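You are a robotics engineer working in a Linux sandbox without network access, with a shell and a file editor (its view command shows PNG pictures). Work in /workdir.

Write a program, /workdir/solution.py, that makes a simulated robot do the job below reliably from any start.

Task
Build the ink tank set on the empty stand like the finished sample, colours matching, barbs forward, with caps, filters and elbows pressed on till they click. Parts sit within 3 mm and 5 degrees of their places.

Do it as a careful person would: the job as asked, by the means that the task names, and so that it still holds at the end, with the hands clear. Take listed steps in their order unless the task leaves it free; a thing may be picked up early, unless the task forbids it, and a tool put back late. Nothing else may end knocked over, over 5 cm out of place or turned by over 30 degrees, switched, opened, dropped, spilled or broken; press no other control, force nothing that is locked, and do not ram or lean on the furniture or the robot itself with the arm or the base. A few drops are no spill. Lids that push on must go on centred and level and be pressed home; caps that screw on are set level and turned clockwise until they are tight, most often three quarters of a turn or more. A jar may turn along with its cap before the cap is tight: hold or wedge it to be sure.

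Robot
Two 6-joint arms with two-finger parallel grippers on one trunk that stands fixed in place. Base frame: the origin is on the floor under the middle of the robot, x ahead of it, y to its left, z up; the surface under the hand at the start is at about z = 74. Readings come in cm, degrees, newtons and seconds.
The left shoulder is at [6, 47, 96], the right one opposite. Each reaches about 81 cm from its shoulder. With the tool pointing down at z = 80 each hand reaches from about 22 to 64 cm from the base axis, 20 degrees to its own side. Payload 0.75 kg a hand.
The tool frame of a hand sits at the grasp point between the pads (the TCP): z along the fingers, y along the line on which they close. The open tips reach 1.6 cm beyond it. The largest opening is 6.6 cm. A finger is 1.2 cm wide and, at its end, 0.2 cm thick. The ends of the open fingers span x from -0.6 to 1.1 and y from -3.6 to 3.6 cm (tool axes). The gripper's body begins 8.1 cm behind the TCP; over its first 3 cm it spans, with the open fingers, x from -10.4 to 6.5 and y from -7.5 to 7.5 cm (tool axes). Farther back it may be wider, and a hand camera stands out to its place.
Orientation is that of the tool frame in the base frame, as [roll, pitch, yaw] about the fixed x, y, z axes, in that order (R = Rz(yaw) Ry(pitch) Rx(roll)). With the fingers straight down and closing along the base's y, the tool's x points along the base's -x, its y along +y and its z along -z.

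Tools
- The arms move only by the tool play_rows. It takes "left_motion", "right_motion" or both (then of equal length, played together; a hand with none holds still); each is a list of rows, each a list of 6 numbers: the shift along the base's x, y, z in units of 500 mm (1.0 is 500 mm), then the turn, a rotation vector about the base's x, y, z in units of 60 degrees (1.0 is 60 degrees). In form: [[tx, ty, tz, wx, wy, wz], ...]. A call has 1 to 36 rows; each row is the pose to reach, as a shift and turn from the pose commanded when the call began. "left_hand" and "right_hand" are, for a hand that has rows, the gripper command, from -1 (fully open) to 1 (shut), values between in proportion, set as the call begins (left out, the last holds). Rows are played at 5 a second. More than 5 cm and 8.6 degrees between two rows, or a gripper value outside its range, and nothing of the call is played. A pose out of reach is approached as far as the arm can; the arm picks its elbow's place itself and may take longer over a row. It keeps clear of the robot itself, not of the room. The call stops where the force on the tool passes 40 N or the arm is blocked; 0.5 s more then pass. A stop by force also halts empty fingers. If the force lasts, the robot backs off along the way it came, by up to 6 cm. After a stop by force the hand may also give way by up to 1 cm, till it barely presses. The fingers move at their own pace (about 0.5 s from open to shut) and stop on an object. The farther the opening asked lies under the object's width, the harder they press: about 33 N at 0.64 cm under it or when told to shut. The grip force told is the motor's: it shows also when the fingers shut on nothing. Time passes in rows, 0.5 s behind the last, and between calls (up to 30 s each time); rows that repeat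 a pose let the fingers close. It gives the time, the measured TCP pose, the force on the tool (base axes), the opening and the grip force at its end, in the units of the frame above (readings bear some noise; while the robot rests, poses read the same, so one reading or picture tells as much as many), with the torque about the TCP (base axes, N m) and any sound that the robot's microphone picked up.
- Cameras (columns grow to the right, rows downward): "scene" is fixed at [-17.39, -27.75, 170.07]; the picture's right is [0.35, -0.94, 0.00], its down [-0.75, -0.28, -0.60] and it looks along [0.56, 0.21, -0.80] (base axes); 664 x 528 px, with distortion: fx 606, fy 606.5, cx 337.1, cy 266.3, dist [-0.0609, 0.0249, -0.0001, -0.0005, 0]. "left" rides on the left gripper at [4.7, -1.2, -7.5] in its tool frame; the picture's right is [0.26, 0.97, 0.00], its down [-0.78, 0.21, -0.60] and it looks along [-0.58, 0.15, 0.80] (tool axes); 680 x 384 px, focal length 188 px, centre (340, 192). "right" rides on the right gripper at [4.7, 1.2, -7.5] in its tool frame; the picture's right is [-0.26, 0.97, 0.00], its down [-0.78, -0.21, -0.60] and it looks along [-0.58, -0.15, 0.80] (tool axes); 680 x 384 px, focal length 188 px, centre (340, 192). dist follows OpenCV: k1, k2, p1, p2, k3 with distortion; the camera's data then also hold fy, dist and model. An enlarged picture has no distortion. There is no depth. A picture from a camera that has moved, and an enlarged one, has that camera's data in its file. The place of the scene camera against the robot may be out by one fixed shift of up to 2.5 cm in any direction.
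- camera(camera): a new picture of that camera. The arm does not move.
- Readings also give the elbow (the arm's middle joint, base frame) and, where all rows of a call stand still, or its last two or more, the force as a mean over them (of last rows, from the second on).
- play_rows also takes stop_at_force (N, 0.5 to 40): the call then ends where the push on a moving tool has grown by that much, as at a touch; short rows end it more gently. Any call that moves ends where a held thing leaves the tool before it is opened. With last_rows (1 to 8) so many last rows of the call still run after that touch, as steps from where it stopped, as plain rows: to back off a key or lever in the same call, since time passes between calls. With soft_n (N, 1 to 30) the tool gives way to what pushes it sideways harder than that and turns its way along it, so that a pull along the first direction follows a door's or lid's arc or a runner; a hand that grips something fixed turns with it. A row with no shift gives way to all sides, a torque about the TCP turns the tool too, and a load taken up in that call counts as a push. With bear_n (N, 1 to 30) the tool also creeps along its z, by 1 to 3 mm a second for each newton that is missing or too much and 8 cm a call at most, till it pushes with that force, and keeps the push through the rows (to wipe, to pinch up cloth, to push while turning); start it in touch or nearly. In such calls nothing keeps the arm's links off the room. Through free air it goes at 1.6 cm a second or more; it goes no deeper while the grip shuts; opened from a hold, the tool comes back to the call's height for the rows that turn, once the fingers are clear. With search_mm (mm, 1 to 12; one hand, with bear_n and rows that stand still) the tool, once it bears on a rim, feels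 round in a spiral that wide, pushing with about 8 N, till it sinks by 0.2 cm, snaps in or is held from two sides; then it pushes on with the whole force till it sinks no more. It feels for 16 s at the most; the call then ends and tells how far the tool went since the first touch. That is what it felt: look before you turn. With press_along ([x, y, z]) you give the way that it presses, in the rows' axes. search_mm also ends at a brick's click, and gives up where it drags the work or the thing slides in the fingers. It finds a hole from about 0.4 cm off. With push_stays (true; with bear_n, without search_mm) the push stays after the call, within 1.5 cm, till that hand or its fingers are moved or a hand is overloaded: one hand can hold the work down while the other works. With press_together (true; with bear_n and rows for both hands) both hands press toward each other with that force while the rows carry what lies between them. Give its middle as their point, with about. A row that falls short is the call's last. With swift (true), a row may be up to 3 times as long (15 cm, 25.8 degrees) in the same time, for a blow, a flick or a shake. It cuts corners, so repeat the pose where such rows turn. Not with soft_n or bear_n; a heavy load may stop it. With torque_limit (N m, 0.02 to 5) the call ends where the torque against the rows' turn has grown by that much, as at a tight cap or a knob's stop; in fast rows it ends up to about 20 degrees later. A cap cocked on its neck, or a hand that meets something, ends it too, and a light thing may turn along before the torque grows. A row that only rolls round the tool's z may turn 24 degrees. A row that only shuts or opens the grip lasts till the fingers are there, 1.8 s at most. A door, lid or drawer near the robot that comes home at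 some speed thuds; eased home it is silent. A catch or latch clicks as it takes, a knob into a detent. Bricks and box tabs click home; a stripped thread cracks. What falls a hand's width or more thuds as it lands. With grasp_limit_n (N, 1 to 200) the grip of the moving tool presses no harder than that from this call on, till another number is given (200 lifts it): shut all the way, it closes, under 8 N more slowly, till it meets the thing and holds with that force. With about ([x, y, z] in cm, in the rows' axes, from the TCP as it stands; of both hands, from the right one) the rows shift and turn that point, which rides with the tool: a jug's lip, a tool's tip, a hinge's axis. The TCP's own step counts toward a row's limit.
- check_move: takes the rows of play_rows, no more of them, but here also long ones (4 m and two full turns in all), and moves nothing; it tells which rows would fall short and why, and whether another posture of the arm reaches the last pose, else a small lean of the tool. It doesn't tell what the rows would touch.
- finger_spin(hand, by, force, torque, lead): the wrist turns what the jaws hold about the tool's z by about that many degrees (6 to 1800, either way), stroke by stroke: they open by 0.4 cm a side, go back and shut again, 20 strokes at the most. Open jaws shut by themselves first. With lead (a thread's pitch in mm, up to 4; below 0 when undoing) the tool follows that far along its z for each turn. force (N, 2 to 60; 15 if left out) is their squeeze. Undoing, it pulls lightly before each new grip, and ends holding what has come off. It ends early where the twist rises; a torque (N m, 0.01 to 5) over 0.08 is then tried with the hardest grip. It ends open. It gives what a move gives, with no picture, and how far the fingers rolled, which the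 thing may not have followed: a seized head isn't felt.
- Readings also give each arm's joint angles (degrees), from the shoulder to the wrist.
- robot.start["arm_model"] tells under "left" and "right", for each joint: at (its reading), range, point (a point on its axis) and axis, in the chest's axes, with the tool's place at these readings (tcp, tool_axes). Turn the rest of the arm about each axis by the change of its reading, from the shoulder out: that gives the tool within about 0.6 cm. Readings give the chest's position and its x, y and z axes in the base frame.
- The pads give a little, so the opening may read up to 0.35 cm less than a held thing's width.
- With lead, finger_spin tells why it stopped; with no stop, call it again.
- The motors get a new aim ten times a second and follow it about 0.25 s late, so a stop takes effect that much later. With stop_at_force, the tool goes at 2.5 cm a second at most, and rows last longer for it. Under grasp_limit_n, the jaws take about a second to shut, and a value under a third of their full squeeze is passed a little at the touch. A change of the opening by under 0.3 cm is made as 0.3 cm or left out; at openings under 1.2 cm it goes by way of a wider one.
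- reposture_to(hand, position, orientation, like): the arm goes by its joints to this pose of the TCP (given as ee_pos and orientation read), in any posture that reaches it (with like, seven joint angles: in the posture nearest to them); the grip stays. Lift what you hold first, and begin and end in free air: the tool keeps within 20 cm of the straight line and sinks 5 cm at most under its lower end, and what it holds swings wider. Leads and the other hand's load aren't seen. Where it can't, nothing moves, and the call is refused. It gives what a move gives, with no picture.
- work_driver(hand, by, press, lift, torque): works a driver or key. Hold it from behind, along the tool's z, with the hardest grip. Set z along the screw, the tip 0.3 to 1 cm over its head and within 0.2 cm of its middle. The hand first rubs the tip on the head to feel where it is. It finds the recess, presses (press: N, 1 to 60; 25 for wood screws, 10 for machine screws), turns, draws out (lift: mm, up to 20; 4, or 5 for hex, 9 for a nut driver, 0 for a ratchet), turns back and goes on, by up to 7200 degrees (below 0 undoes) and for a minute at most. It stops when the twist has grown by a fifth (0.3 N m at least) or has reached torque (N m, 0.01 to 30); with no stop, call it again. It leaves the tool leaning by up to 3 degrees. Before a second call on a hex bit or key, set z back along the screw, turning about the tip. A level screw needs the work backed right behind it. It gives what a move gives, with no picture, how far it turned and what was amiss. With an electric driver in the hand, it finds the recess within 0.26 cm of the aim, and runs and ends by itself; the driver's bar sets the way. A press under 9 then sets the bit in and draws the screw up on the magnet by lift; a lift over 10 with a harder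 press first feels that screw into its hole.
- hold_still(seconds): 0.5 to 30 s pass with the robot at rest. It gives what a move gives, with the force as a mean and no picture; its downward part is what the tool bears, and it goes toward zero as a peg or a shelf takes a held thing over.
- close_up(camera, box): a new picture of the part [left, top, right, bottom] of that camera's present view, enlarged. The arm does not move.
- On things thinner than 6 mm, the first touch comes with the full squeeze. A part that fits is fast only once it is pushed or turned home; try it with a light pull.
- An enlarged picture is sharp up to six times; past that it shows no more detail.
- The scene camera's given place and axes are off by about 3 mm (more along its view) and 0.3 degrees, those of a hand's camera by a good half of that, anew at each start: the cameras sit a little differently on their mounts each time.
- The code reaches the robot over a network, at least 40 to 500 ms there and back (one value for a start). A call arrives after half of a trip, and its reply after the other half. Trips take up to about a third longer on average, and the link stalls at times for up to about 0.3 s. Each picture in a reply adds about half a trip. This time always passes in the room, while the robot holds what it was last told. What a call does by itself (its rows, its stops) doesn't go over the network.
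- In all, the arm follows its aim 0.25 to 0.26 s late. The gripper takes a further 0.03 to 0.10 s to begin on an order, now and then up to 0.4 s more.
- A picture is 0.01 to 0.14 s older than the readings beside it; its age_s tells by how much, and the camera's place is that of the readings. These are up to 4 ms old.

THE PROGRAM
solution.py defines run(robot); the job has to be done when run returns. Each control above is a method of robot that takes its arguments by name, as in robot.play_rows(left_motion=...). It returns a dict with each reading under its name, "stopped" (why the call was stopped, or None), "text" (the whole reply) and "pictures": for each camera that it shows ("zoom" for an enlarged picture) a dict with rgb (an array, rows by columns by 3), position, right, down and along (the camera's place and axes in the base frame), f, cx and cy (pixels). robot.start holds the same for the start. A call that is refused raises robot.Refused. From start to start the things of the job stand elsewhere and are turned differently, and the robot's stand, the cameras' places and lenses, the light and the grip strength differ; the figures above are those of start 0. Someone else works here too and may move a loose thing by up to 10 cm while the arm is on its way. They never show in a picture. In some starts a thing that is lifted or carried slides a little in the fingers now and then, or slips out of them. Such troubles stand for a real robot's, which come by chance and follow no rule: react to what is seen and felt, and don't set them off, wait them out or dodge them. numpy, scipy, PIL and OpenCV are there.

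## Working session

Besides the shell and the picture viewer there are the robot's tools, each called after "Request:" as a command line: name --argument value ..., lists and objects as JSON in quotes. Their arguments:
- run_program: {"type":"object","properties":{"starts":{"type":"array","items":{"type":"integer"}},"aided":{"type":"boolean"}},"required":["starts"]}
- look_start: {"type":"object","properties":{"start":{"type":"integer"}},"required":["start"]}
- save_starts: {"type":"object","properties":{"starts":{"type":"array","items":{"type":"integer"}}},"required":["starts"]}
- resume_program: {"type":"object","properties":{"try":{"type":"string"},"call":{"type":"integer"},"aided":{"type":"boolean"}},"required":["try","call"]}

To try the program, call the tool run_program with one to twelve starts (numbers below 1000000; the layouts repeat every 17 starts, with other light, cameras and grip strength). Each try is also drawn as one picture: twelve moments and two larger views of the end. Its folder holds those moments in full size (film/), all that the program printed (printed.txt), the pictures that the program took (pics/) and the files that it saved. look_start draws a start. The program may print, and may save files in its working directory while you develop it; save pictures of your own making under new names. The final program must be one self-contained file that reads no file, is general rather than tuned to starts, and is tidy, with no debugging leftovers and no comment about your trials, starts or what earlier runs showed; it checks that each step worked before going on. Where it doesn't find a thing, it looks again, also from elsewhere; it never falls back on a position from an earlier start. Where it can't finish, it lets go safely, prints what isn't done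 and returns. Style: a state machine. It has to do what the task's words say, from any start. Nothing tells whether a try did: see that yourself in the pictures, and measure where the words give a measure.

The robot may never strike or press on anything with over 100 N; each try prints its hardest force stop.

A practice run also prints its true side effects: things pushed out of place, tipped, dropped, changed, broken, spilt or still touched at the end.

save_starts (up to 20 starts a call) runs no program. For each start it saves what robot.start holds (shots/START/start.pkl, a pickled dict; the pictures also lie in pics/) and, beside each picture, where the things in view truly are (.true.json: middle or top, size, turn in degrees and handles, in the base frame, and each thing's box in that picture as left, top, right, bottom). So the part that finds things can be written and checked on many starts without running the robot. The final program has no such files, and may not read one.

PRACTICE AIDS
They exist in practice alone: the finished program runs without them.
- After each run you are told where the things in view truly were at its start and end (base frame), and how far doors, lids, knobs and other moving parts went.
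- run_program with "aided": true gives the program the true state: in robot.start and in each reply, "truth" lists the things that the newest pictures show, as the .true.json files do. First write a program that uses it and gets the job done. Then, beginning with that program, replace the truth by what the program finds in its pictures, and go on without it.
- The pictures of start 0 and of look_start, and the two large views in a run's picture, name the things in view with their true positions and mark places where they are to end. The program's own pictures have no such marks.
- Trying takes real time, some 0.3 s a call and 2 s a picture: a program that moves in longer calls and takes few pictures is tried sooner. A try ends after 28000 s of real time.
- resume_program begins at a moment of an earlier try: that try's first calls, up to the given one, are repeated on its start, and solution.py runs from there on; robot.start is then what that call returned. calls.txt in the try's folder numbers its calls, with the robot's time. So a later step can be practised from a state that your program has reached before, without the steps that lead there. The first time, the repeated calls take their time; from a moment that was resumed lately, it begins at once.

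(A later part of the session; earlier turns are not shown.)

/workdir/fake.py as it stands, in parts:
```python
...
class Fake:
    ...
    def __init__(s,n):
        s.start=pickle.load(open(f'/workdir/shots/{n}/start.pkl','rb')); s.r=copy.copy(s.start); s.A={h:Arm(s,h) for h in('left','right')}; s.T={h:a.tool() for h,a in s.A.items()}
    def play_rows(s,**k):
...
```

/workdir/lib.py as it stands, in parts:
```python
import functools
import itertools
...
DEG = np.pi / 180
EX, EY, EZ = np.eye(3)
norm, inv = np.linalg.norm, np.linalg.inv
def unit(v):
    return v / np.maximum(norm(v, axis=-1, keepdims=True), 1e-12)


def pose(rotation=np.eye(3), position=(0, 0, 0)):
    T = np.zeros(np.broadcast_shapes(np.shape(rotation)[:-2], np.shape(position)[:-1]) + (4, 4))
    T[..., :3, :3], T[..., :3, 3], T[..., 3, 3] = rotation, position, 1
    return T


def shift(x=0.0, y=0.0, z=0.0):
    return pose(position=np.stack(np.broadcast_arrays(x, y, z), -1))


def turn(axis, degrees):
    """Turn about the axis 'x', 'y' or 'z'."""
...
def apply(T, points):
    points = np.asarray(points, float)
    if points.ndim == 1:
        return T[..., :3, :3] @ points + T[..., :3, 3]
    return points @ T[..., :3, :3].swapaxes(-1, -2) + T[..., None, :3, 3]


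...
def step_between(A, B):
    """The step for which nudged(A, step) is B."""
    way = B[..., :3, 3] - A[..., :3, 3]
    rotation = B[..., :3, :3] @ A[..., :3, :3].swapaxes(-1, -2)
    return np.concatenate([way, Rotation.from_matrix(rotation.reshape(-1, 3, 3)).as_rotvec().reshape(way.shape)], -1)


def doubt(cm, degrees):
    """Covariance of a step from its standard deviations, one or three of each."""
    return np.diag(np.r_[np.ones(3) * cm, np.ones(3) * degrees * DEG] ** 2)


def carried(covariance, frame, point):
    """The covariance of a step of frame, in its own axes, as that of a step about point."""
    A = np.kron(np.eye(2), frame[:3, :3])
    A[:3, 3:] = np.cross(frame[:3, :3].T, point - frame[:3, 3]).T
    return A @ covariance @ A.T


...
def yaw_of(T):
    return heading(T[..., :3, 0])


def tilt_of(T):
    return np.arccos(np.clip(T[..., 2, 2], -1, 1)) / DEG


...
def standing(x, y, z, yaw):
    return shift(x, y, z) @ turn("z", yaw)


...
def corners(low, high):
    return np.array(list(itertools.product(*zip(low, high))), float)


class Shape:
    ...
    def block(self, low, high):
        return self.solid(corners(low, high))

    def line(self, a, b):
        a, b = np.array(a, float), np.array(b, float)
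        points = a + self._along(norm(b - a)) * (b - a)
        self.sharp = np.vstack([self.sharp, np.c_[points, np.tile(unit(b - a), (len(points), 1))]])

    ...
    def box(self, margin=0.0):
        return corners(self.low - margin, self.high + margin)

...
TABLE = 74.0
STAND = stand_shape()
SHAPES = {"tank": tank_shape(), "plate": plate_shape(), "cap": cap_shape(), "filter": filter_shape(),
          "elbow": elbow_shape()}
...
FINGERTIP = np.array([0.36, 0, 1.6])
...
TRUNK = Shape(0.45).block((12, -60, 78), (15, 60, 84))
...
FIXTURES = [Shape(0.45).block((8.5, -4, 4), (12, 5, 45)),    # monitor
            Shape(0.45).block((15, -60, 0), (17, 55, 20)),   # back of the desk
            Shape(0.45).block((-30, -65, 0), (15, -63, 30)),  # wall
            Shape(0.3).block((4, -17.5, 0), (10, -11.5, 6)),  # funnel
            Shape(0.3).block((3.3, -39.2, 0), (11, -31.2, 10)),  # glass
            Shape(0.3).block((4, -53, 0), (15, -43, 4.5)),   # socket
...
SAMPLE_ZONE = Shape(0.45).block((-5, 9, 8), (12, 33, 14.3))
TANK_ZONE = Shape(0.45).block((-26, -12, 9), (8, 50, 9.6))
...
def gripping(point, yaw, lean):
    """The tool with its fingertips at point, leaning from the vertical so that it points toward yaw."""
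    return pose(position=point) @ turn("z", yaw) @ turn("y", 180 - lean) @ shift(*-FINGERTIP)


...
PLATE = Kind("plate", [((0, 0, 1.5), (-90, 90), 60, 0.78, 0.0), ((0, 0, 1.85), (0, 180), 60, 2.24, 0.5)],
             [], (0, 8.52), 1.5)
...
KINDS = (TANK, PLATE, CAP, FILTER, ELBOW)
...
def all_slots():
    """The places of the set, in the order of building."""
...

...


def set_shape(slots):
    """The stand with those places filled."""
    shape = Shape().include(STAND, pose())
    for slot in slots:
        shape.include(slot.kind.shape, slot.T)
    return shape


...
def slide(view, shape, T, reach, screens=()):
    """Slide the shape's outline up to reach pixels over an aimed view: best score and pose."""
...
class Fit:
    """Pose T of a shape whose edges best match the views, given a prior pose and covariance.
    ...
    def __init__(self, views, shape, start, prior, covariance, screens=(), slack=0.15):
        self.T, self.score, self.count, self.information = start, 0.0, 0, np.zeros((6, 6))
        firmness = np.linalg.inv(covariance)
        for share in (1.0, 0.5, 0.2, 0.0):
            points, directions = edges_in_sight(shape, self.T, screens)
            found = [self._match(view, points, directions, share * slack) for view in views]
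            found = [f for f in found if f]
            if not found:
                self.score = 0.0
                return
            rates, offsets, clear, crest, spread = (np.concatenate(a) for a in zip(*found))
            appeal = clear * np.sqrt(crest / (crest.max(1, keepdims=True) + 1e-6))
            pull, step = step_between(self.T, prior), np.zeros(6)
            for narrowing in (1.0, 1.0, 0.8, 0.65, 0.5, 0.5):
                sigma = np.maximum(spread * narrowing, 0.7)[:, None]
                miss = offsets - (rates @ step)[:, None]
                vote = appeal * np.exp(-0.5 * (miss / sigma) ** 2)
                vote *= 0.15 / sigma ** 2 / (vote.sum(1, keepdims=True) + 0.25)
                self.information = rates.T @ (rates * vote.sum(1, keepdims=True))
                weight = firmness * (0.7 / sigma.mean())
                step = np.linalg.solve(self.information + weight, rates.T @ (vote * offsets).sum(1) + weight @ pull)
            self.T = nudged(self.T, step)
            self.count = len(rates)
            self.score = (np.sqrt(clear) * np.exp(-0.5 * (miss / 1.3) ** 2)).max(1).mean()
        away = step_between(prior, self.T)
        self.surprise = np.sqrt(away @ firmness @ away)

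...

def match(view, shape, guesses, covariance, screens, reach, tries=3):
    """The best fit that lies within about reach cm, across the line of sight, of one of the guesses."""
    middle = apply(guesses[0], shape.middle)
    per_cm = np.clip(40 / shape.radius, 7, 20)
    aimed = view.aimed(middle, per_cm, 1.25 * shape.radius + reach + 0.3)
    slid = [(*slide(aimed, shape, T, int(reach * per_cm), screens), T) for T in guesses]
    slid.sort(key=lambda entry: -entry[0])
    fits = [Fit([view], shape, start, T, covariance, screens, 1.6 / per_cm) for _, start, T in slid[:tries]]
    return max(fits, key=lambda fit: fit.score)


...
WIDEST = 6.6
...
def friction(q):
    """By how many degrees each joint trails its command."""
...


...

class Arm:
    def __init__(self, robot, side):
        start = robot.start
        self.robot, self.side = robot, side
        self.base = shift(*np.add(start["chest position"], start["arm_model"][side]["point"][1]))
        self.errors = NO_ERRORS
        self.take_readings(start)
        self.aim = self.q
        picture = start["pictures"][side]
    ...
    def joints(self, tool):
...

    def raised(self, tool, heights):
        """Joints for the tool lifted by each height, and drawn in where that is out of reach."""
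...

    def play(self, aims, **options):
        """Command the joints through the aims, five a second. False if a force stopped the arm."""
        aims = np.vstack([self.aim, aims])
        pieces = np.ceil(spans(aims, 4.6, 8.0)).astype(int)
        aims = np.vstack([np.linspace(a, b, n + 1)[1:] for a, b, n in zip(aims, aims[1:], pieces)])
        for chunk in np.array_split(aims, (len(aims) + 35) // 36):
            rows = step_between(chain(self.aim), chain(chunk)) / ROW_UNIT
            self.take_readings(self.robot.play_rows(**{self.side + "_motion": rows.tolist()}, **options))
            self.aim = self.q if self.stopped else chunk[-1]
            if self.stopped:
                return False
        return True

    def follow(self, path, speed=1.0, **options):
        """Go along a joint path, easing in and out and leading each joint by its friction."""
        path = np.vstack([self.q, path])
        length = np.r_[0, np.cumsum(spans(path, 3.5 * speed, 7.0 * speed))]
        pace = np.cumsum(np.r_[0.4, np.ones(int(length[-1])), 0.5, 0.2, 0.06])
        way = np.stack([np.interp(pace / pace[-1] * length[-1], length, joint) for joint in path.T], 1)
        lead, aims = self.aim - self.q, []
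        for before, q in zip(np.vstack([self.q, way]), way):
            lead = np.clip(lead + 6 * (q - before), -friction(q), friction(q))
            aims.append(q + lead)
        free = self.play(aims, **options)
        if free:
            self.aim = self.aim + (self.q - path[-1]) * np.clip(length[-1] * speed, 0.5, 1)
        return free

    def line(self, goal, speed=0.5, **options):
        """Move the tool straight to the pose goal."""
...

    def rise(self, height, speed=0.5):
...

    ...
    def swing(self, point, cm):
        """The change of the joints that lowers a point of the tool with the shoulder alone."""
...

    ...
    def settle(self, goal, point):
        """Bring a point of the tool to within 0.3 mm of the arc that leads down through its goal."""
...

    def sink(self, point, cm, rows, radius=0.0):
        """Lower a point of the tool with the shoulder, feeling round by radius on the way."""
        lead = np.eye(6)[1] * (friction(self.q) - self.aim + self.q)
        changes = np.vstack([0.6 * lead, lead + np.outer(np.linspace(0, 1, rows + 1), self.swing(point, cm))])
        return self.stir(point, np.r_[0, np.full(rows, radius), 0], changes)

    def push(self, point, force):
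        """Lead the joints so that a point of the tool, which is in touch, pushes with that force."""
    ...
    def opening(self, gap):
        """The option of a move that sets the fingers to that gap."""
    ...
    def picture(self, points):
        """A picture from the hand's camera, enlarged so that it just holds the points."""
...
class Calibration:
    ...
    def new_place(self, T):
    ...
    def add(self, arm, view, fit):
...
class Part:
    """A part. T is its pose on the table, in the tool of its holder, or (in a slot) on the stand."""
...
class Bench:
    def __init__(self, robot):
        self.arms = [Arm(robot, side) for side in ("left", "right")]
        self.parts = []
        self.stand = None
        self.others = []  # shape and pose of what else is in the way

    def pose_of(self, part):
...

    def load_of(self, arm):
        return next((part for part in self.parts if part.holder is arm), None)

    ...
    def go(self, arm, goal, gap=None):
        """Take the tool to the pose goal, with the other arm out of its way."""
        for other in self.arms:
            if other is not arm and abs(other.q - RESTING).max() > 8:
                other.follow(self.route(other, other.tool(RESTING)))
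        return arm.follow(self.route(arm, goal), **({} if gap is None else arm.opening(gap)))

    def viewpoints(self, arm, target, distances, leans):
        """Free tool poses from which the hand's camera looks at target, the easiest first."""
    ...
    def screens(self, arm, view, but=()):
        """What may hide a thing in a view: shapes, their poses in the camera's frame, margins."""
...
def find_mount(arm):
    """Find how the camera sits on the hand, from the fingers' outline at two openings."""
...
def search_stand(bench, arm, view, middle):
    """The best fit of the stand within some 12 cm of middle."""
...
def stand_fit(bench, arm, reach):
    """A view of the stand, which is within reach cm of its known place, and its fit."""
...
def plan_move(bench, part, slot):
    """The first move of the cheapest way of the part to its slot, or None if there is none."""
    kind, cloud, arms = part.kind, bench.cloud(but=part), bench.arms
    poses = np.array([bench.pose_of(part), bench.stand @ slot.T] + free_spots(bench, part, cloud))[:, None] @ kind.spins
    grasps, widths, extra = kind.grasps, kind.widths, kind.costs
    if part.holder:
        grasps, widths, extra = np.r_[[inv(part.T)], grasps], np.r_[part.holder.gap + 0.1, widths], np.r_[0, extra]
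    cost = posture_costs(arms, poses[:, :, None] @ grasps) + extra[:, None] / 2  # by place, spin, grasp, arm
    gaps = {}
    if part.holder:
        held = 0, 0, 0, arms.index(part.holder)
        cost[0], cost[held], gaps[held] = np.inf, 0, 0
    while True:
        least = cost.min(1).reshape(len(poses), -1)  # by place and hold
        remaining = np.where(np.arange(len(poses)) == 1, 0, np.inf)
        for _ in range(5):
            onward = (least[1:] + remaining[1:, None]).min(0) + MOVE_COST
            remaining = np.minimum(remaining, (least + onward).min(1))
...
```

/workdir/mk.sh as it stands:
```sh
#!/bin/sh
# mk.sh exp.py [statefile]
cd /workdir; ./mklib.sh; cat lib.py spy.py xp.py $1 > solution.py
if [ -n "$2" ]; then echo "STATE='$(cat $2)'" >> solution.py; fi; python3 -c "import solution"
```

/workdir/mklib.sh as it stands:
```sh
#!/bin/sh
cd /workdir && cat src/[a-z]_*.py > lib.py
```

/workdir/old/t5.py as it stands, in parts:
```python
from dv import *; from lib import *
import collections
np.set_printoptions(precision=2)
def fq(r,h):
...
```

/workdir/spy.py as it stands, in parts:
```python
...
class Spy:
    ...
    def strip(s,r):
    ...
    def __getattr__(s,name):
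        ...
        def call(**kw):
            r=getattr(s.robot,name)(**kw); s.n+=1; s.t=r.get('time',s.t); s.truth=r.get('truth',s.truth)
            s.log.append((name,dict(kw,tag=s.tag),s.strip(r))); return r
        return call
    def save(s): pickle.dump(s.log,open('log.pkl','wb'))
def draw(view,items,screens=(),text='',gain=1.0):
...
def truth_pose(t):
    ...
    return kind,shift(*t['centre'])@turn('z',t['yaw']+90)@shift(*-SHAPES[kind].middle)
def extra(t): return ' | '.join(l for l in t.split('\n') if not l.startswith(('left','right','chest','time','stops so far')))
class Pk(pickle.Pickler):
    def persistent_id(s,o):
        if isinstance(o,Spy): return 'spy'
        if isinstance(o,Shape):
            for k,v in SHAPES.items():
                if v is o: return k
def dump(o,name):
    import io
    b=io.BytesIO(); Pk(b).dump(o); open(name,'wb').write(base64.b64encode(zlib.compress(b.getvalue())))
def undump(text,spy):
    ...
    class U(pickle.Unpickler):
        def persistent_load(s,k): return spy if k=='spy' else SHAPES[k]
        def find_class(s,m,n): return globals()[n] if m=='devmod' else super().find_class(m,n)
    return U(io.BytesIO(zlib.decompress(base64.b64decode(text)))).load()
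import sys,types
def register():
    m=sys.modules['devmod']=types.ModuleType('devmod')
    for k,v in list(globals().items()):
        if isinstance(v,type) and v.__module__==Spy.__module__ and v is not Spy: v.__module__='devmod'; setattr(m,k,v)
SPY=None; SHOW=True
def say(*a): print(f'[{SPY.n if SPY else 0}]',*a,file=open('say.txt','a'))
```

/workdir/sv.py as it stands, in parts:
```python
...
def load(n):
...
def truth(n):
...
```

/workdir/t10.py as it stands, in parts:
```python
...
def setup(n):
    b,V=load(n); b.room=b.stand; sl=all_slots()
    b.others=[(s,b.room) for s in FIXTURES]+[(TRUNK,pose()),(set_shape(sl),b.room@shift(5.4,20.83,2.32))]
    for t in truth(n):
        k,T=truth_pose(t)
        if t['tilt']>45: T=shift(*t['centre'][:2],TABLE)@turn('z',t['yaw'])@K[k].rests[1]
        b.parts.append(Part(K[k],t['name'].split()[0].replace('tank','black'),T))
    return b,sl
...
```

```bash
cd /workdir; python3 - <<'E'
def sub(f,*pairs):
    s=open(f).read()
    for a,b in zip(pairs[::2],pairs[1::2]):
        assert s.count(a)==1,(f,a,s.count(a)); s=s.replace(a,b)
    open(f,'w').write(s)
import inspect
open('ed.py','w').write('''def sub(f,*pairs):
    s=open(f).read()
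    for a,b in zip(pairs[::2],pairs[1::2]):
        assert s.count(a)==1,(f,a,s.count(a)); s=s.replace(a,b)
    open(f,'w').write(s)
def between(f,a,b,new):
    s=open(f).read(); assert s.count(a)==1,(f,a,s.count(a)); i=s.index(a); j=s.index(b,i+1) if b else len(s); open(f,'w').write(s[:i]+new+s[j:])
''')
from ed import *
between('src/e_view.py','def match(view',None,'''def match(view, shape, guesses, covariance, screens, reach, tries=3, focus=None):
    """The best fit that lies within about reach cm, across the line of sight, of one of the guesses.

    focus is a point of the shape and a radius, where the view shows only that much of it.
    """
    middle, radius = focus or (shape.middle, shape.radius)
    per_cm = np.clip(40 / radius, 7 if reach > 1 else 14, 20)
    aimed = view.aimed(apply(guesses[0], middle), per_cm, 1.25 * radius + reach + 0.3)
    slid = [(*slide(aimed, shape, T, int(reach * per_cm), screens), T) for T in guesses]
    slid.sort(key=lambda entry: -entry[0])
    fits = [Fit([view], shape, start, T, covariance, screens, 1.6 / per_cm) for _, start, T in slid[:tries]]
    return max(fits, key=lambda fit: fit.score)


''')
sub('src/e_view.py','''        firmness = np.linalg.inv(covariance)
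''','''        self.surprise, firmness = 0.0, inv(covariance)
''')
sub('src/f_arm.py','''five a second. False if a force stopped the arm."""
        aims = np.vstack([self.aim, aims])
''','''five a second."""
        aims = np.vstack([self.aim, aims])
        if not np.isfinite(aims).all():
            raise Interrupted("a pose is out of reach")
''','''                return False
        return True
''','''                raise Interrupted(self.stopped)
''','''        path = np.vstack([self.q, path])
''','''        path = np.vstack([self.q, path])
        if not np.isfinite(path).all():
            raise Interrupted("a pose is out of reach")
''','''        free = self.play(aims, **options)
        if free:
            self.aim = self.aim + (self.q - path[-1]) * np.clip(length[-1] * speed, 0.5, 1)
        return free
''','''        self.play(aims, **options)
        self.aim = self.aim + (self.q - path[-1]) * np.clip(length[-1] * speed, 0.5, 1)
''','class Arm:','''class Interrupted(Exception):
    """A move did not come to its end."""


class Arm:''')
s=open('src/f_arm.py').read()
for k in ('follow','play','stir'): s=s.replace('return self.'+k,'self.'+k)
open('src/f_arm.py','w').write(s)
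sub('src/h_bench.py','return arm.follow(','arm.follow(','''        self.stand = None
''','''        self.stand = self.room = None  # the stand's pose now, and at the beginning
''','''    def load_of(''','''    def filled(self):
        return tuple(part.slot for part in self.parts if part.slot)

    def load_of(''')
sub('src/d_models.py','def set_shape(slots)','@functools.lru_cache(4)\ndef set_shape(slots)')
sub('src/k_plan.py','''    gaps = {}
''','''    cost[1, :, grasps[:, 2, 0] > 0.2] = np.inf  # from straight above, the part would hide its seat
    gaps = {}
''')
sub('t10.py','set_shape(sl)','set_shape(tuple(sl))')
open('src/i_sight.py','a').write('''def levelled(T):
    return standing(*T[:2, 3], TABLE, yaw_of(T))


def see(bench, arm, view, shape, T, covariance, reach, but, turns=(0,), focus=None):
    """The pose of a shape that is expected at T, as this view shows it, or None if it is not there.

    covariance is in the axes of the room, about the shape's middle or the focus.
    """
    camera = arm.camera(view.q)
    expected = inv(camera) @ T
    middle = apply(T, focus[0] if focus else shape.middle)
    way = 0.6 * min(reach, 1) * unit(middle - camera[:3, 3])
    guesses = [inv(camera) @ shift(*middle + k * way) @ turn("z", angle) @ shift(*-middle) @ T
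               for angle in turns for k in (0, -1, 1)]
    fit = match(view, shape, guesses, carried(covariance, inv(camera) @ shift(*middle), expected[:3, 3]),
                bench.screens(arm, view, but), reach, 2, focus)
    show(view, shape, fit, bench.screens(arm, view, but), step_between(T @ shift(*apply(inv(T), middle)), camera @ fit.T @ shift(*apply(inv(T), middle))))  #D
    return camera @ fit.T if fit.score > 0.5 and fit.count > 25 else None


def see_loose(bench, arm, part, reach):
    """Look at a part on the table and correct its pose. False if it is not there."""
    view = arm.picture(apply(part.T, part.shape.box(reach)))
    spin = 0 if part.kind.is_round and tilt_of(part.T) % 180 < 10 else 6 * reach
    T = see(bench, arm, view, part.shape, part.T, doubt(0.4 * reach, (0.7, 0.7, spin + 0.1)), reach, [part],
            np.unique([0, -spin, spin]))
    if T is not None:
        part.T = T
    return T is not None


def see_held(bench, part, view=None):
    """Look at a part in the hand and correct its pose. False if it is not there."""
    arm = part.holder
    view = view or arm.picture(apply(bench.pose_of(part), part.shape.box(0.4)))
    T = see(bench, arm, view, part.shape, arm.tool(view.q) @ part.T, doubt(0.2, 4), 0.5, [part])
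    if T is not None:
        part.T = inv(arm.tool(view.q)) @ T
    return T is not None


def see_seat(bench, arm, slot):
    """The pose of a slot as the hand's camera sees it from close by, or None."""
    placed = [part for part in bench.parts if part.slot]
    mouth = slot.T @ shift(z=slot.kind.entry)
    radius = 8.0 if slot.kind is PLATE else 4.5
    view = arm.picture(apply(bench.stand @ mouth, corners((-3, -radius, -2), (3, radius, 2))))
    stand = see(bench, arm, view, set_shape(bench.filled()), bench.stand, doubt(0.3, (0.8, 0.8, 2)), 0.9, placed,
                focus=(mouth[:3, 3], radius))
    if stand is None:
        return None
    bench.stand, seat = levelled(stand), stand @ slot.T
    if slot.kind.post:
        view = arm.picture(apply(seat, slot.kind.post.box()))
        post = see(bench, arm, view, slot.kind.post, seat, doubt((0.08, 0.08, 0.02), 0.1), 0.15, placed)
        seat = seat if post is None else post
    return seat


''')
E
cat > src/m_main.py <<'E'
# ----------------------------------------------------------------------------
# The state machine. Each state is a method that returns the next one.
# ----------------------------------------------------------------------------

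class Builder:
    PATIENCE = 8  # setbacks for one slot before giving up

    def __init__(self, robot):
        self.bench = Bench(robot)
        self.slots = all_slots()
        self.setbacks = collections.Counter()
        self.slot = self.part = self.move = self.arm = self.seat = None

    def run(self, state=None):
        state = state or self.calibrate
        while state:
            checkpoint(self, state)  #D
            try:
                state = state()
            except Interrupted as reason:
                state = self.setback(reason, self.recover)

    def setback(self, reason, state):
        say("SETBACK", self.slot, reason)  #D
        self.setbacks[self.slot] += 1
        return state if self.setbacks[self.slot] < self.PATIENCE else None

    def calibrate(self):
        bench = self.bench
        calibration = Calibration(bench.arms)
        for arm, side in zip(bench.arms, (1, -1)):
            bench.go(arm, gripping((38, side * 8, 98), -side * 15, 20), WIDEST)
            view = arm.picture(apply(shift(52, 0, TABLE), STAND.box((12, 12, 0))))
            fit = search_stand(bench, arm, view, (53, 0))
            find_mount(arm)
            if bench.stand is None:
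                calibration.new_place(arm.camera() @ fit.T)
            calibration.add(arm, view, fit)
            used = [arm.q]
            for reach in (3, 2, 1.5, 1.2, 1.2):
                bench.stand = bench.room = calibration.stand()
                bench.others = [(shape, bench.room) for shape in FIXTURES + [SAMPLE_ZONE, TANK_ZONE]]
                tools = np.array(bench.viewpoints(arm, apply(bench.stand, STAND.middle), (25, 30, 38), (5, 15, 25, 35)))
                novelty = norm((arm.joints(tools)[:, None] - used) * (2, 1, 1, 1, 1, 0.5), axis=2).min(1)
                bench.go(arm, tools[np.argmax(novelty)], WIDEST)
                used.append(arm.q)
                view, fit = stand_fit(bench, arm, reach)
                if fit.score > 0.5:
                    calibration.add(arm, view, fit)
        bench.stand = bench.room = calibration.stand()
        bench.others = [(shape, bench.room) for shape in FIXTURES] + [(TRUNK, pose())]
        bench.others.append((set_shape(tuple(self.slots)), bench.room @ shift(5.4, 20.83, 2.32)))
        return self.survey

    def survey(self):
        parts_from_truth(self.bench)  #D
        return self.choose

    def choose(self):
        bench = self.bench
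        for self.slot in self.slots:
            parts = [p for p in bench.parts if (p.kind, p.colour, p.slot) == (self.slot.kind, self.slot.colour, None)]
            if self.slot not in bench.filled() and parts:
                self.part = min(parts, key=lambda part: norm(part.T[:3, 3] - apply(bench.stand, (-15, 0, 0))))
                return self.locate
        return None

    def locate(self):
        """Plan the part's next move, hover over it and see that it is there."""
        bench, part = self.bench, self.part
        move = self.move = plan_move(bench, part, self.slot)
        if move is None:
            return self.setback("no way to grip it", self.choose)
        arm, part.T = move.arm, move.start
        self.arm, tool = arm, part.T @ move.grasp
        clear = apply(part.T, part.shape.vertices)[:, 2].max() - apply(tool, FINGERTIP)[2]
        bench.go(arm, arm.tool(arm.raised(tool, np.array([clear + 2.5]))[0]), move.start_gap)
        if not see_loose(bench, arm, part, 1.2):
            return self.setback("it is not where it was", self.choose)
        change = step_between(move.start, part.T)
        return self.grip if norm(change[:2]) < 1 and norm(change[3:]) < 10 * DEG else self.locate

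    def grip(self):
        bench, part, arm, move = self.bench, self.part, self.arm, self.move
        clear = apply(part.T, part.shape.vertices)[:, 2].max() - apply(part.T @ move.grasp, FINGERTIP)[2]
        arm.line(shift(z=clear + 0.6) @ part.T @ move.grasp)
        if not see_loose(bench, arm, part, 0.5):
            return self.setback("it is not where it was", self.locate)
        tool = part.T @ move.grasp
        arm.follow(arm.joints(shift(z=np.linspace(clear + 0.3, 0, 5)) @ tool), 0.3)
        for _ in range(2):
            if norm(apply(tool - arm.tool(), FINGERTIP)) > 0.12:
                arm.line(tool, 0.3)
        say("  at grasp", step_between(tool, arm.tool()) / [.1, .1, .1, DEG, DEG, DEG])  #D
        part.holder, part.T = arm, inv(arm.tool()) @ part.T
        arm.play([arm.q], **arm.opening(0))
        say("  gap", arm.gap, move.width)  #D
        arm.rise(1.5, 0.3)
        return self.check_hold

    def holding(self):
        return abs(self.arm.gap + 0.1 - self.move.width) < 0.4

    def check_hold(self):
        if not self.holding() or not see_held(self.bench, self.part):
            return self.setback("the hand does not hold it", None)
        return self.carry

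    def carry(self):
        bench, part, arm = self.bench, self.part, self.arm
        move = plan_move(bench, part, self.slot)
        if move is None:
            return self.setback("no way on", None)
        self.move = move
        height = part.kind.entry + 2.2 if move.final else 2.0
        bench.go(arm, shift(z=height) @ move.end @ inv(part.T))
        return self.align if move.final else self.set_down

    def set_down(self):
        bench, part, arm = self.bench, self.part, self.arm
        see_held(bench, part)
        arm.line(shift(z=0.4) @ self.move.end @ inv(part.T), 0.3)
        top = bench.pose_of(part)[2, 3]
        for depth in np.arange(0.45, 3, 0.45):
            arm.sink(part.T[:3, 3], 0.45, 2, restart=depth < 0.5)
            say("  lower", depth, top - bench.pose_of(part)[2, 3], arm.force)  #D
            if top - bench.pose_of(part)[2, 3] < depth - 0.3:
                break
        return self.release

    def align(self):
        """Bring the part to just over its seat."""
        bench, part, arm = self.bench, self.part, self.arm
        spin = turn("z", yaw_of(self.move.end) - yaw_of(bench.stand) if part.kind.is_round else 0)
        for _ in range(3):
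            seat = see_seat(bench, arm, self.slot)
            if seat is None or not see_held(bench, part):
                return self.setback("lost sight", None)
            self.seat = seat @ spin
            miss = step_between(bench.pose_of(part), self.seat)
            if norm(miss[:2]) < 0.4 and norm(miss[3:]) < 2 * DEG:
                break
            arm.line(self.seat @ shift(z=part.kind.entry + 2.0) @ inv(part.T))
        point = part.T[:3, 3]
        over = arm.tool(arm.joints(self.seat @ shift(z=part.kind.entry) @ inv(part.T)) - arm.swing(point, 0.35))
        arm.line(over, 0.3)
        arm.play([arm.q])
        arm.settle(over, point)
        return self.insert

    def height(self):
        """How far the part is above its seat, by the arm's readings."""
        return (inv(self.seat) @ self.bench.pose_of(self.part))[2, 3]

    def insert(self):
        bench, part, arm = self.bench, self.part, self.arm
        point, entry = part.T[:3, 3], part.kind.entry
        arm.sink(point, self.height() - entry + 0.45, 4)
        say("  sunk", rel(self))  #D
        if self.height() > entry - 0.25:
            arm.sink(point, 0.5, 24, 0.2)
            say("  stirred", rel(self))  #D
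        if self.height() > entry - 0.25:
            snap(self, "stuck")  #D
            if not part.kind.clicks:  #D
                arm.line(self.seat @ shift(z=entry + 2.0) @ inv(part.T), 0.3)
                return self.setback("it does not go in", self.align)
        if not part.kind.clicks:  #D
            arm.line(shift(z=-self.height() - 0.1) @ arm.tool(), 0.15)
        say("  lowered", rel(self))  #D
        snap(self, "lowered")  #D
        return self.press

    def press(self):
        part, arm = self.part, self.arm
        for force in (6, 12, 18, 24, 30) if part.kind.clicks else (5,):
            arm.push(part.T[:3, 3], -force * EZ)
            say("  pushed", force, rel(self))  #D
            if "click" in arm.text:
                break
        snap(self, "pressed")  #D
        return self.release

    def release(self):
        bench, part, arm = self.bench, self.part, self.arm
        arm.play(np.linspace(arm.aim, arm.q, 3)[1:])
        part.holder, part.T = None, bench.pose_of(part)
        arm.play([arm.q], **arm.opening(self.move.end_gap))
        arm.rise(apply(part.T, part.shape.vertices)[:, 2].max() - apply(arm.tool(), FINGERTIP)[2] + 1.5, 0.3)
        return self.inspect

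    def inspect(self):
        bench, part, arm = self.bench, self.part, self.arm
        see_loose(bench, arm, part, 0.6)
        if self.move.final:
            seat = see_seat(bench, arm, self.slot)
            say("  PLACED", self.slot, seat is not None and step_between(seat, part.T) / [.1, .1, .1, DEG, DEG, DEG])  #D
            part.slot, part.T = self.slot, self.slot.T
        return self.choose

    def recover(self):
        return None


def run(robot):
    Builder(robot).run()
E
python3 - <<'E'
import sys; sys.path.insert(0,'/workdir')
from ed import *
sub('src/a_base.py','import functools','import collections\nimport functools')
sub('src/f_arm.py','def sink(self, point, cm, rows, radius=0.0):','def sink(self, point, cm, rows, radius=0.0, restart=True):','(friction(self.q) - self.aim + self.q)\n','(friction(self.q) - self.aim + self.q) * restart\n')
between('spy.py','class Pk(','def dump','''def named():
    N=dict(SHAPES,STAND=STAND,TRUNK=TRUNK,**{f'F{i}':f for i,f in enumerate(FIXTURES)}); N.update({'K'+k.name:k for k in KINDS}); return N
class Pk(pickle.Pickler):
    def persistent_id(s,o):
        if isinstance(o,Spy): return 'spy'
        if isinstance(o,(Shape,Kind)):
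            for k,v in named().items():
                if v is o: return k
            if len(o.solids)>40: return 'sample'
''')
sub('spy.py',"else SHAPES[k]\n","else set_shape(tuple(all_slots())) if k=='sample' else named()[k]\n",
"s.log.append((name,dict(kw,tag=s.tag),s.strip(r))); return r","""s.log.append((name,dict(kw,tag=s.tag),s.strip(r))); t=extra(r['text'])
            if name not in('close_up','camera') and t.strip(' |'): say('   TEXT',t[:300])
            return r""")
open('dev.py','w').write('''
register()
STATE=None
def show(view,shape,fit,screens,step=np.zeros(6),tag=''):
    name=tag or next((k for k,v in named().items() if v is shape),'set' if shape.radius>5 else 'post')
    say(f'  see {name} {fit.score:.2f} n{fit.count} s{fit.surprise:.1f}',(step/[.1,.1,.1,DEG,DEG,DEG]).round(1))
    cv2.imwrite(f'd{SPY.n:04d}_{name}.jpg',draw(view,[(shape,fit.T)],screens,f'{SPY.n} {name} {fit.score:.2f}'),[1,88])
    SPY.fits.append((SPY.n,name,fit.T,view.f,view.centre,view.q,view.gap))
def snap(b,tag):
    v=b.arm.picture(apply(b.bench.pose_of(b.part),b.part.shape.box(1))); cv2.imwrite(f'd{SPY.n:04d}_{tag}.jpg',draw(v,[(b.part.shape,inv(b.arm.camera())@b.bench.pose_of(b.part))],(),f'{SPY.n} {tag}'),[1,88])
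def rel(b): return f'{(step_between(b.seat,b.bench.pose_of(b.part))/[.1,.1,.1,DEG,DEG,DEG]).round(1)} F{b.arm.force}'
def checkpoint(b,state):
    say(f'{state.__name__.upper()} {b.slot or ""} t={SPY.t:.0f}')
    for a in b.bench.arms: a.lens.rgb=None
    b.next=state.__name__; dump(b,'tmp.b64'); open('states.txt','a').write(f'{SPY.n} {state.__name__} {open("tmp.b64").read()}\\n')
    if stop_when(b,state): raise KeyboardInterrupt
def stop_when(b,state): return False
def prepare(b): pass
def parts_from_truth(bench):
    K={k.name:k for k in KINDS}
    for _,_,r in SPY.log:
        for t in r.get('truth') or []:
            k,T=truth_pose(t)
            if t.get('tilt',0)<30 and not any(norm(p.T[:2,3]-T[:2,3])<1 for p in bench.parts): bench.parts.append(Part(K[k],t['name'].split()[0].replace('tank','black'),T))
    say('parts',len(bench.parts))
def run(robot):
    global SPY
    SPY=Spy(robot); SPY.fits=[]; t0=time.time()
    try:
        if STATE: n,name,text=STATE.split(); SPY.n=int(n); b=undump(text,SPY); prepare(b); b.run(getattr(b,b.next))
        else: b=Builder(SPY); prepare(b); b.run()
    except KeyboardInterrupt: pass
    except Exception: say(traceback.format_exc()); print('CRASH')
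    finally: SPY.save(); pickle.dump(SPY.fits,open('fits.pkl','wb')); say('END real',round(time.time()-t0),'cpu',round(time.process_time()))
''')
open('mk.sh','w').write('''#!/bin/sh
# mk.sh [exp.py] [rundir call [state]]  -> dev solution.py
cd /workdir; ./mklib.sh; cat lib.py spy.py dev.py $1 > solution.py
if [ -n "$2" ]; then echo "STATE='$(grep "^$3 $4" runs/$2/states.txt | head -1)'" >> solution.py; fi; python3 -c "import solution"
''')
E
python3 -c "
import pickle; print(pickle.load(open('/workdir/runs/013_start0/log.pkl','rb'))[0][2]['truth'][6]); print(pickle.load(open('/workdir/runs/013_start0/log.pkl','rb'))[1][2]['text'])"
cat > e10.py <<'E'
def stop_when(b,state): return SPY.t>420
E
./mk.sh e10.py
```

```text
{'name': 'white disc filter', 'centre': [49.2, -26.7, 75.3], 'size': [1.7, 1.7, 2.6], 'yaw': -170.0, 'tilt': 0, 'foot_top_z': [74.0, 76.6]}
time: 2.1
left_ee_pos: [34.87, 4.96, 102.5]
left_orientation: [179.1, -0.6, 179.7]
left_wrist_force: [3.6, -5.2, 1.0]
left_ft_torque: [0.09, 0.09, -0.01]
left_finger_gap: 6.59
left_finger_force: 0.1
left_joint angles: [55.5, 34.3, 0.0, 46.1, 0.0, 100.7, 55.2]
left_elbow: [18.31, 29.01, 117.4]
right_ee_pos: [31.35, -46.98, 106.32]
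right_orientation: [179.9, -0.1, 179.9]
right_wrist_force: [3.4, -0.1, 1.9]
right_ft_torque: [0.01, -0.14, -0.04]
right_finger_gap: 6.59
right_finger_force: 0.1
right_joint angles: [0.0, -19.9, 0.0, 109.7, 0.1, 90.3, 0.0]
right_elbow: [1.4, -46.99, 126.19]
right joints allow a turn about the tool's z of: [170.0, -170.0]
chest position: [0.0, -0.0, 96.0]
chest axes: [[1.0, 0.0, 0.0], [0.0, 1.0, 0.0], [0.0, 0.0, 1.0]]
```

```bash
cd /workdir; python3 - <<'E'
from sv import *
L={n:[t['centre'][:2].tolist() for t in truth(n) if 'plate' in t['name']] for n in range(17)}
E={n:pickle.load(open(f'shots/{n}/start.pkl','rb'))['left_ee_pos'] for n in range(17)}
open('dev.py','a').write(f'''PLATES={[L[n][0] if L[n] else [0,0] for n in range(17)]}
def layout():
    c=[t['centre'][:2] for _,_,r in SPY.log for t in r.get('truth') or [] if 'plate' in t['name']]; return int(norm(np.subtract(PLATES,c[0]),axis=1).argmin()) if c else -1
''')
print(L)
E
cat > e10.py <<'E'
def stop_when(b,state): return SPY.t>330
def prepare(b):
    if layout() in(2,): b.slots=b.slots[13:]+b.slots[:13]
    if layout() in(9,): b.slots=[b.slots[k] for k in(0,5,9,1,6,10,2,3,4,7,8,11,12,13,14,15,16)]
E
./mk.sh e10.py
```

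```text
{0: [[46.0, -17.0]], 1: [[39.1, -0.5]], 2: [[36.5, 18.7]], 3: [[45.0, 2.6]], 4: [[31.4, 16.6]], 5: [[45.1, 5.6]], 6: [[32.1, -4.8]], 7: [[40.1, -8.5]], 8: [[29.7, -14.2]], 9: [[32.0, -10.7]], 10: [[29.6, 3.9]], 11: [[35.8, -3.8]], 12: [[29.6, -7.3]], 13: [[28.7, 4.4]], 14: [[31.9, -9.0]], 15: [[33.8, -17.5]], 16: [[29.0, -7.1]]}
```

Request:
run_program --starts '[2,9,5,6]' --aided true

```text
start 2: the program ran to its end; ended at 334 s after 197 calls; force stops 0; side effects: ts elbow black is still touched; picture: runs/015_start2/film.png
truly, at the start (base frame, cm): tank cover plate middle [36.5, 18.7, 75.1], turned -26.0 degrees; black square tank middle [28.5, 38.4, 78.8], turned -26.0 degrees; blue square tank middle [40.2, 29.6, 78.8], turned 49.0 degrees; red square tank middle [36.4, 5.7, 78.8], turned 64.0 degrees; black filler cap middle [42.4, -12.2, 74.8], turned 20.0 degrees; white disc filter middle [36.1, -11.4, 75.3], turned -9.0 degrees; black outlet elbow middle [39.7, -30.3, 75.6], turned 44.0 degrees; blue filler cap middle [26.1, -44.8, 74.8], turned -21.0 degrees; white disc filter middle [36.7, -5.6, 75.3], turned -129.0 degrees; blue outlet elbow middle [49.7, -36.6, 75.6], turned 123.0 degrees; red filler cap middle [28.9, -31.6, 74.8], turned 50.0 degrees; white disc filter middle [47.4, -22.6, 75.3], turned 99.0 degrees; red outlet elbow middle [34.2, -18.6, 75.0], turned 105.0 degrees; yellow filler cap middle [29.9, -43.2, 74.8], turned -89.0 degrees; white disc filter middle [48.0, -18.8, 75.3], turned 64.0 degrees; yellow outlet elbow middle [40.2, -21.7, 75.0], turned -143.0 degrees
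truly, at the end (base frame, cm): tank cover plate middle [36.5, 18.7, 75.1], turned -26.0 degrees; black square tank middle [28.5, 38.4, 78.8], turned -26.0 degrees; blue square tank middle [40.2, 29.6, 78.8], turned 49.0 degrees; red square tank middle [36.4, 5.7, 78.8], turned 64.0 degrees; black filler cap middle [42.4, -12.2, 74.8], turned 20.0 degrees; white disc filter middle [36.1, -11.4, 75.3], turned -9.0 degrees; black outlet elbow middle [30.9, -3.7, 77.2], turned 61.0 degrees; blue filler cap middle [26.1, -44.8, 74.8], turned -21.0 degrees; white disc filter middle [36.7, -5.6, 75.3], turned -129.0 degrees; blue outlet elbow middle [45.3, 5.3, 76.4], turned -92.0 degrees; red filler cap middle [28.9, -31.6, 74.8], turned 50.0 degrees; white disc filter middle [47.4, -22.6, 75.3], turned 99.0 degrees; red outlet elbow middle [45.2, 1.3, 76.6], turned -91.0 degrees; yellow filler cap middle [29.9, -43.2, 74.8], turned -89.0 degrees; white disc filter middle [48.0, -18.8, 75.3], turned 64.0 degrees; yellow outlet elbow middle [45.1, -2.7, 76.4], turned -91.0 degrees

start 9: the program ran to its end; ended at 87 s after 44 calls; force stops 0; side effects: none; picture: runs/015_start9/film.png
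truly, at the start (base frame, cm): tank cover plate middle [32.0, -10.7, 75.1], turned -76.0 degrees; black square tank middle [42.4, 22.9, 78.8], turned -173.0 degrees; blue square tank middle [35.3, 22.1, 78.8], turned 108.0 degrees; red square tank middle [35.7, 6.0, 78.8], turned -73.0 degrees; yellow square tank middle [31.4, 33.2, 78.8], turned 90.0 degrees; black filler cap middle [47.7, -33.7, 74.8], turned -57.0 degrees; white disc filter middle [48.5, -20.1, 75.3], turned 35.0 degrees; black outlet elbow middle [47.9, -46.5, 75.0], turned 81.0 degrees; blue filler cap middle [35.1, -22.1, 74.8], turned 75.0 degrees; white disc filter middle [41.0, -42.7, 75.9], turned -157.0 degrees; blue outlet elbow middle [49.6, -41.4, 75.0], turned -83.0 degrees; red filler cap middle [34.1, -43.1, 75.4], turned -107.0 degrees; white disc filter middle [27.1, -43.7, 75.3], turned 39.0 degrees; red outlet elbow middle [41.9, -11.9, 75.0], turned -32.0 degrees; yellow filler cap middle [26.2, -39.8, 74.8], turned 98.0 degrees; white disc filter middle [28.0, -30.6, 75.3], turned -151.0 degrees
truly, at the end (base frame, cm): tank cover plate middle [32.0, -10.7, 75.1], turned -76.0 degrees; black square tank middle [42.4, 22.9, 78.8], turned -173.0 degrees; blue square tank middle [35.3, 22.1, 78.8], turned 108.0 degrees; red square tank middle [28.1, 2.9, 76.6], turned -72.0 degrees; yellow square tank middle [31.4, 33.2, 78.8], turned 90.0 degrees; black filler cap middle [47.7, -33.7, 74.8], turned -57.0 degrees; white disc filter middle [48.5, -20.1, 75.3], turned 35.0 degrees; black outlet elbow middle [47.9, -46.5, 75.0], turned 81.0 degrees; blue filler cap middle [35.1, -22.1, 74.8], turned 75.0 degrees; white disc filter middle [41.0, -42.7, 75.9], turned -157.0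 degrees; blue outlet elbow middle [49.6, -41.4, 75.0], turned -83.0 degrees; red filler cap middle [34.1, -43.1, 75.4], turned -107.0 degrees; white disc filter middle [27.1, -43.7, 75.3], turned 39.0 degrees; red outlet elbow middle [41.9, -11.9, 75.0], turned -32.0 degrees; yellow filler cap middle [26.2, -39.8, 74.8], turned 98.0 degrees; white disc filter middle [28.0, -30.6, 75.3], turned -151.0 degrees

start 5: the program ran to its end; ended at 335 s after 189 calls; force stops 0; side effects: ts tank yellow is still touched; picture: runs/015_start5/film.png
truly, at the start (base frame, cm): tank cover plate middle [45.1, 5.6, 75.1], turned -82.0 degrees; black square tank middle [50.4, 44.3, 78.8], turned 17.0 degrees; blue square tank middle [52.4, 30.3, 78.8], turned 137.0 degrees; red square tank middle [43.5, 30.2, 78.8], turned -128.0 degrees; yellow square tank middle [52.6, 21.0, 78.8], turned -71.0 degrees; black filler cap middle [42.9, -19.5, 74.8], turned 138.0 degrees; white disc filter middle [38.1, -39.2, 75.3], turned 19.0 degrees; black outlet elbow middle [60.4, -44.5, 75.0], turned 53.0 degrees; blue filler cap middle [43.3, -43.8, 75.4], turned -38.0 degrees; white disc filter middle [38.6, -29.1, 75.3], turned 166.0 degrees; blue outlet elbow middle [51.9, -36.2, 75.6], turned -28.0 degrees; red filler cap middle [50.0, -22.4, 74.8], turned -25.0 degrees; white disc filter middle [60.6, -37.8, 75.3], turned -125.0 degrees; red outlet elbow middle [38.1, -25.5, 75.0], turned 81.0 degrees; yellow filler cap middle [54.3, -12.2, 74.8], turned -94.0 degrees; white disc filter middle [53.2, -47.5, 75.3], turned 108.0 degrees
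truly, at the end (base frame, cm): tank cover plate middle [45.1, 5.6, 75.1], turned -82.0 degrees; black square tank middle [50.4, 44.3, 78.8], turned 17.0 degrees; blue square tank middle [60.5, 5.0, 79.4], turned -90.0 degrees; red square tank middle [60.4, 1.1, 79.4], turned -90.0 degrees; yellow square tank middle [60.5, -2.9, 82.1], turned -90.0 degrees; black filler cap middle [42.9, -19.5, 74.8], turned 138.0 degrees; white disc filter middle [38.1, -39.2, 75.3], turned 19.0 degrees; black outlet elbow middle [60.4, -44.5, 75.0], turned 53.0 degrees; blue filler cap middle [43.3, -43.8, 75.4], turned -38.0 degrees; white disc filter middle [38.6, -29.1, 75.3], turned 166.0 degrees; blue outlet elbow middle [51.9, -36.2, 75.6], turned -28.0 degrees; red filler cap middle [50.0, -22.4, 74.8], turned -25.0 degrees; white disc filter middle [60.6, -37.8, 75.3], turned -125.0 degrees; red outlet elbow middle [38.1, -25.5, 75.0], turned 81.0 degrees; yellow filler cap middle [54.3, -12.2, 74.8], turned -94.0 degrees; white disc filter middle [53.2, -47.5, 75.3], turned 108.0 degrees

start 6: the program ran to its end; ended at 350 s after 209 calls; force stops 0; side effects: ts tank magenta is still touched; picture: runs/015_start6/film.png
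truly, at the start (base frame, cm): tank cover plate middle [32.1, -4.8, 75.1], turned -93.0 degrees; black square tank middle [25.9, 26.4, 78.8], turned -97.0 degrees; blue square tank middle [37.7, 41.7, 78.8], turned 146.0 degrees; red square tank middle [29.1, 9.3, 78.8], turned 13.0 degrees; yellow square tank middle [38.0, 25.6, 78.8], turned 105.0 degrees; black filler cap middle [27.5, -16.4, 74.8], turned 171.0 degrees; white disc filter middle [44.4, -24.3, 75.3], turned 82.0 degrees; black outlet elbow middle [35.6, -20.2, 75.0], turned -140.0 degrees; blue filler cap middle [38.0, -43.2, 75.4], turned 47.0 degrees; white disc filter middle [43.9, -38.3, 75.3], turned -160.0 degrees; blue outlet elbow middle [21.9, -25.2, 75.0], turned 144.0 degrees; red filler cap middle [31.8, -16.0, 74.8], turned -171.0 degrees; white disc filter middle [45.8, -45.7, 75.3], turned 132.0 degrees; red outlet elbow middle [22.4, -36.2, 75.0], turned 167.0 degrees; yellow filler cap middle [41.7, -10.4, 74.8], turned -147.0 degrees; white disc filter middle [24.0, -21.1, 75.3], turned 6.0 degrees
truly, at the end (base frame, cm): tank cover plate middle [32.1, -4.8, 75.1], turned -93.0 degrees; black square tank middle [25.9, 26.4, 78.8], turned -97.0 degrees; blue square tank middle [37.7, 41.7, 78.8], turned 146.0 degrees; red square tank middle [45.4, 0.8, 82.2], turned -90.0 degrees; yellow square tank middle [38.0, 25.6, 78.8], turned 105.0 degrees; black filler cap middle [27.5, -16.4, 74.8], turned 171.0 degrees; white disc filter middle [44.4, -24.3, 75.3], turned 82.0 degrees; black outlet elbow middle [35.6, -20.2, 75.0], turned -140.0 degrees; blue filler cap middle [38.0, -43.2, 75.4], turned 47.0 degrees; white disc filter middle [43.9, -38.3, 75.3], turned -160.0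 degrees; blue outlet elbow middle [21.9, -25.2, 75.0], turned 144.0 degrees; red filler cap middle [31.8, -16.0, 74.8], turned -171.0 degrees; white disc filter middle [45.8, -45.7, 75.3], turned 132.0 degrees; red outlet elbow middle [22.4, -36.2, 75.0], turned 167.0 degrees; yellow filler cap middle [41.7, -10.4, 74.8], turned -147.0 degrees; white disc filter middle [24.0, -21.1, 75.3], turned 6.0 degrees
```

```bash
cd /workdir; sed -i "s/'time','stops so far'/'time','stops so far'/" spy.py; cat runs/015_start9/say.txt | cut -c1-220; head -60 runs/015_start2/say.txt | cut -c1-200; tail -1 runs/015_start2/say.txt
```

```text
[0] CALIBRATE  t=0
[34] SURVEY  t=65
[34] parts 16
[34] CHOOSE  t=65
[34] LOCATE red tank t=65
[34]   plan red tank 3.1 2 | l3.6 [36.  6.] h17 l25 c0.2 > [51.  1.] h0 l25 c0.4
[37]   see tank 0.86 n395 s1.9 [ 5.8  3.8 -5.3 -0.3 -0.2  0.4]
[37] GRIP red tank t=76
[39]   see tank 0.87 n396 s0.2 [-0.2  0.2 -0.  -0.  -0.  -0.1]
[40]   at grasp [-0.41  1.05  0.31  0.02  0.06 -0.26]
[41]   gap 3.55 3.6
[42] CHECK_HOLD red tank t=83
[43]   see tank 0.82 n374 s1.4 [ 0.9  1.4  0.5 -0.5 -0.1 -0.3]
[43] CARRY red tank t=83
[43]   plan red tank 2.9 2 | l3.6 [36.  6.] h18 l25 c0.0 > [51.  1.] h0 l25 c0.4
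[44]    TEXT stopped in row 5 (left hand): the held thing left the tool; the commanded pose is now the measured one
[44] SETBACK red tank stopped in row 5 (left hand): the held thing left the tool; the commanded pose is now the measured one
[44] RECOVER red tank t=86
[44] END real 73 cpu 11
[0] CALIBRATE  t=0
[34] SURVEY  t=61
[34] parts 16
[34] CHOOSE  t=61
[34] LOCATE red elbow t=61
[34]   plan red elbow 7.0 64 | r1.3 [ 34. -19.] h-165 l0 c0.0 > [31. -7.] h-30 l0 c0.0 | l1.3 [31. -7.] h150 l10 c0.0 > [46.  1.] h-180 l10 c2.0
[36]   see elbow 0.89 n162 s1.4 [-3.7  0.7 -5.  -0.  -0.3  0.7]
[36] GRIP red elbow t=67
[38]   see elbow 0.86 n163 s0.5 [ 0.1 -0.3 -0.   0.3 -0.2 -0.1]
[41]   at grasp [-1.44  0.03  0.13 -0.05  0.32 -0.17]
[42]   gap 1.21 1.3
[43] CHECK_HOLD red elbow t=77
[44]   see elbow 0.86 n113 s0.5 [ 0.7  0.6  0.4  0.4 -0.1  0.2]
[44] CARRY red elbow t=77
[44]   plan red elbow 7.0 46 | r1.3 [ 34. -19.] h-165 l0 c0.0 > [31. -7.] h-30 l1 c0.0 | l1.3 [31. -7.] h150 l10 c0.0 > [46.  1.] h-180 l10 c2.0
[46] SET_DOWN red elbow t=87
[47]   see elbow 0.88 n114 s0.1 [-0.  -0.  -0.1  0.2 -0.  -0.2]
[49]   lower 0.45 0.40234134944617495 [0.9 0.1 2. ]
[50]   lower 0.9 0.7901331745162565 [0.2 1.2 2.2]
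[51]   lower 1.35 1.0002095870506622 [-1.9 -3.   8.2]
[51] RELEASE red elbow t=93
[54] INSPECT red elbow t=97
[55]   see elbow 0.84 n162 s1.6 [ 0.5  0.5 -2.7  0.7  0.  -0. ]
[55] CHOOSE red elbow t=97
[55] LOCATE red elbow t=97
[55]   plan red elbow 4.5 30 | l1.3 [31. -7.] h150 l10 c0.0 > [46.  1.] h-180 l10 c2.0
[58]   see elbow 0.81 n147 s0.9 [ 0.9  0.2  2.  -0.4 -0.3 -0.4]
[58] GRIP red elbow t=110
[60]   see elbow 0.77 n173 s1.2 [ 0.2  0.   0.2 -0.  -0.4  0.4]
[61]   at grasp [ 0.05  0.39  0.53 -0.14 -0.12  0.16]
[62]   gap 1.21 1.3
[63] CHECK_HOLD red elbow t=116
[64]   see elbow 0.83 n104 s1.9 [ 0.   0.2  0.7  0.2 -0.  -0.1]
[64] CARRY red elbow t=116
[64]   plan red elbow 4.5 2 | l1.3 [31. -7.] h150 l10 c0.0 > [46.  1.] h-180 l10 c2.0
[65] ALIGN red elbow t=120
[66]   see set 0.79 n372 s1.8 [ 0.2 -0.2 -0.4 -0.1 -0.4 -0. ]
[67]   see elbow 0.86 n104 s0.2 [ 0.1  0.1  0.2 -0.8  0.   0.4]
[82]   settle 4.8 3.2 0.2 0.9 0.8 1.0 1.3 0.8 [ 0.59  0.54 -0.34] [-0.01  0.21 -0.02]
[82] INSERT red elbow t=143
[83]   sunk [ 0.1 -0.2  8.5  0.   0.  -0.1] F[-4.9  6.4  5.9]
[84]   stirred [ 0.3 -0.6  8.5 -0.3 -0.1 -0.2] F[-0.4  0.8  6.3]
[85]   lowered [ 0.4 -2.   8.5 -0.4 -0.2 -0.3] F[-0.4  0.8  6.3]
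[86] PRESS red elbow t=150
[87]   pushed 6 [ 0.4 -0.6  8.4 -0.3 -0.3 -0.2] F[ 5.7 -6.4 10.5]
[88]   pushed 12 [ 0.4 -0.5  8.4 -0.5 -0.4 -0.4] F[ 2.6 -3.8 12.5]
[89]   pushed 18 [-0.2 -0.   8.5 -0.8 -0.5 -0.3] F[ 7.3 -8.5 15.7]
[90]   pushed 24 [-3.2  3.8  1.  -0.3  0.  -0.2] F[ 4.  -8.2 11.8]
[91]   pushed 30 [-3.3  3.8 -0.4 -0.8 -0.1 -0.1] F[ 10.3 -12.6  22.6]
[92] RELEASE red elbow t=160
[95] INSPECT red elbow t=164
[96]   see elbow 0.85 n149 s1.4 [ 1.6 -1.7  1.7  0.4  0.2 -0.8]
[97]   see set 0.79 n425 s1.1 [-2.   2.   0.1  0.  -0.3 -0.9]
[97]   PLACED red elbow [ 0.1   0.07  1.54 -0.38 -0.06  0.03]
[97] CHOOSE red elbow t=164
[97] LOCATE blue elbow t=164
[97]   plan blue elbow 5.2 18 | r1.3 [ 49. -37.] h33 l10 c0.1 > [30. -3.] h-30 l10 c0.0 | l1.3 [30. -3.] h-30 l0 c0.0 > [46.  5.] h179 l0 c0.0
[100]   see elbow 0.90 n175 s1.1 [-0.6 -0.3 -5.  -0.1  0.   0.3]
[100] GRIP blue elbow t=176
[102]   see elbow 0.87 n171 s1.0 [-0.2 -0.   0.1  0.1 -0.   0.1]
[197] END real 287 cpu 18
```

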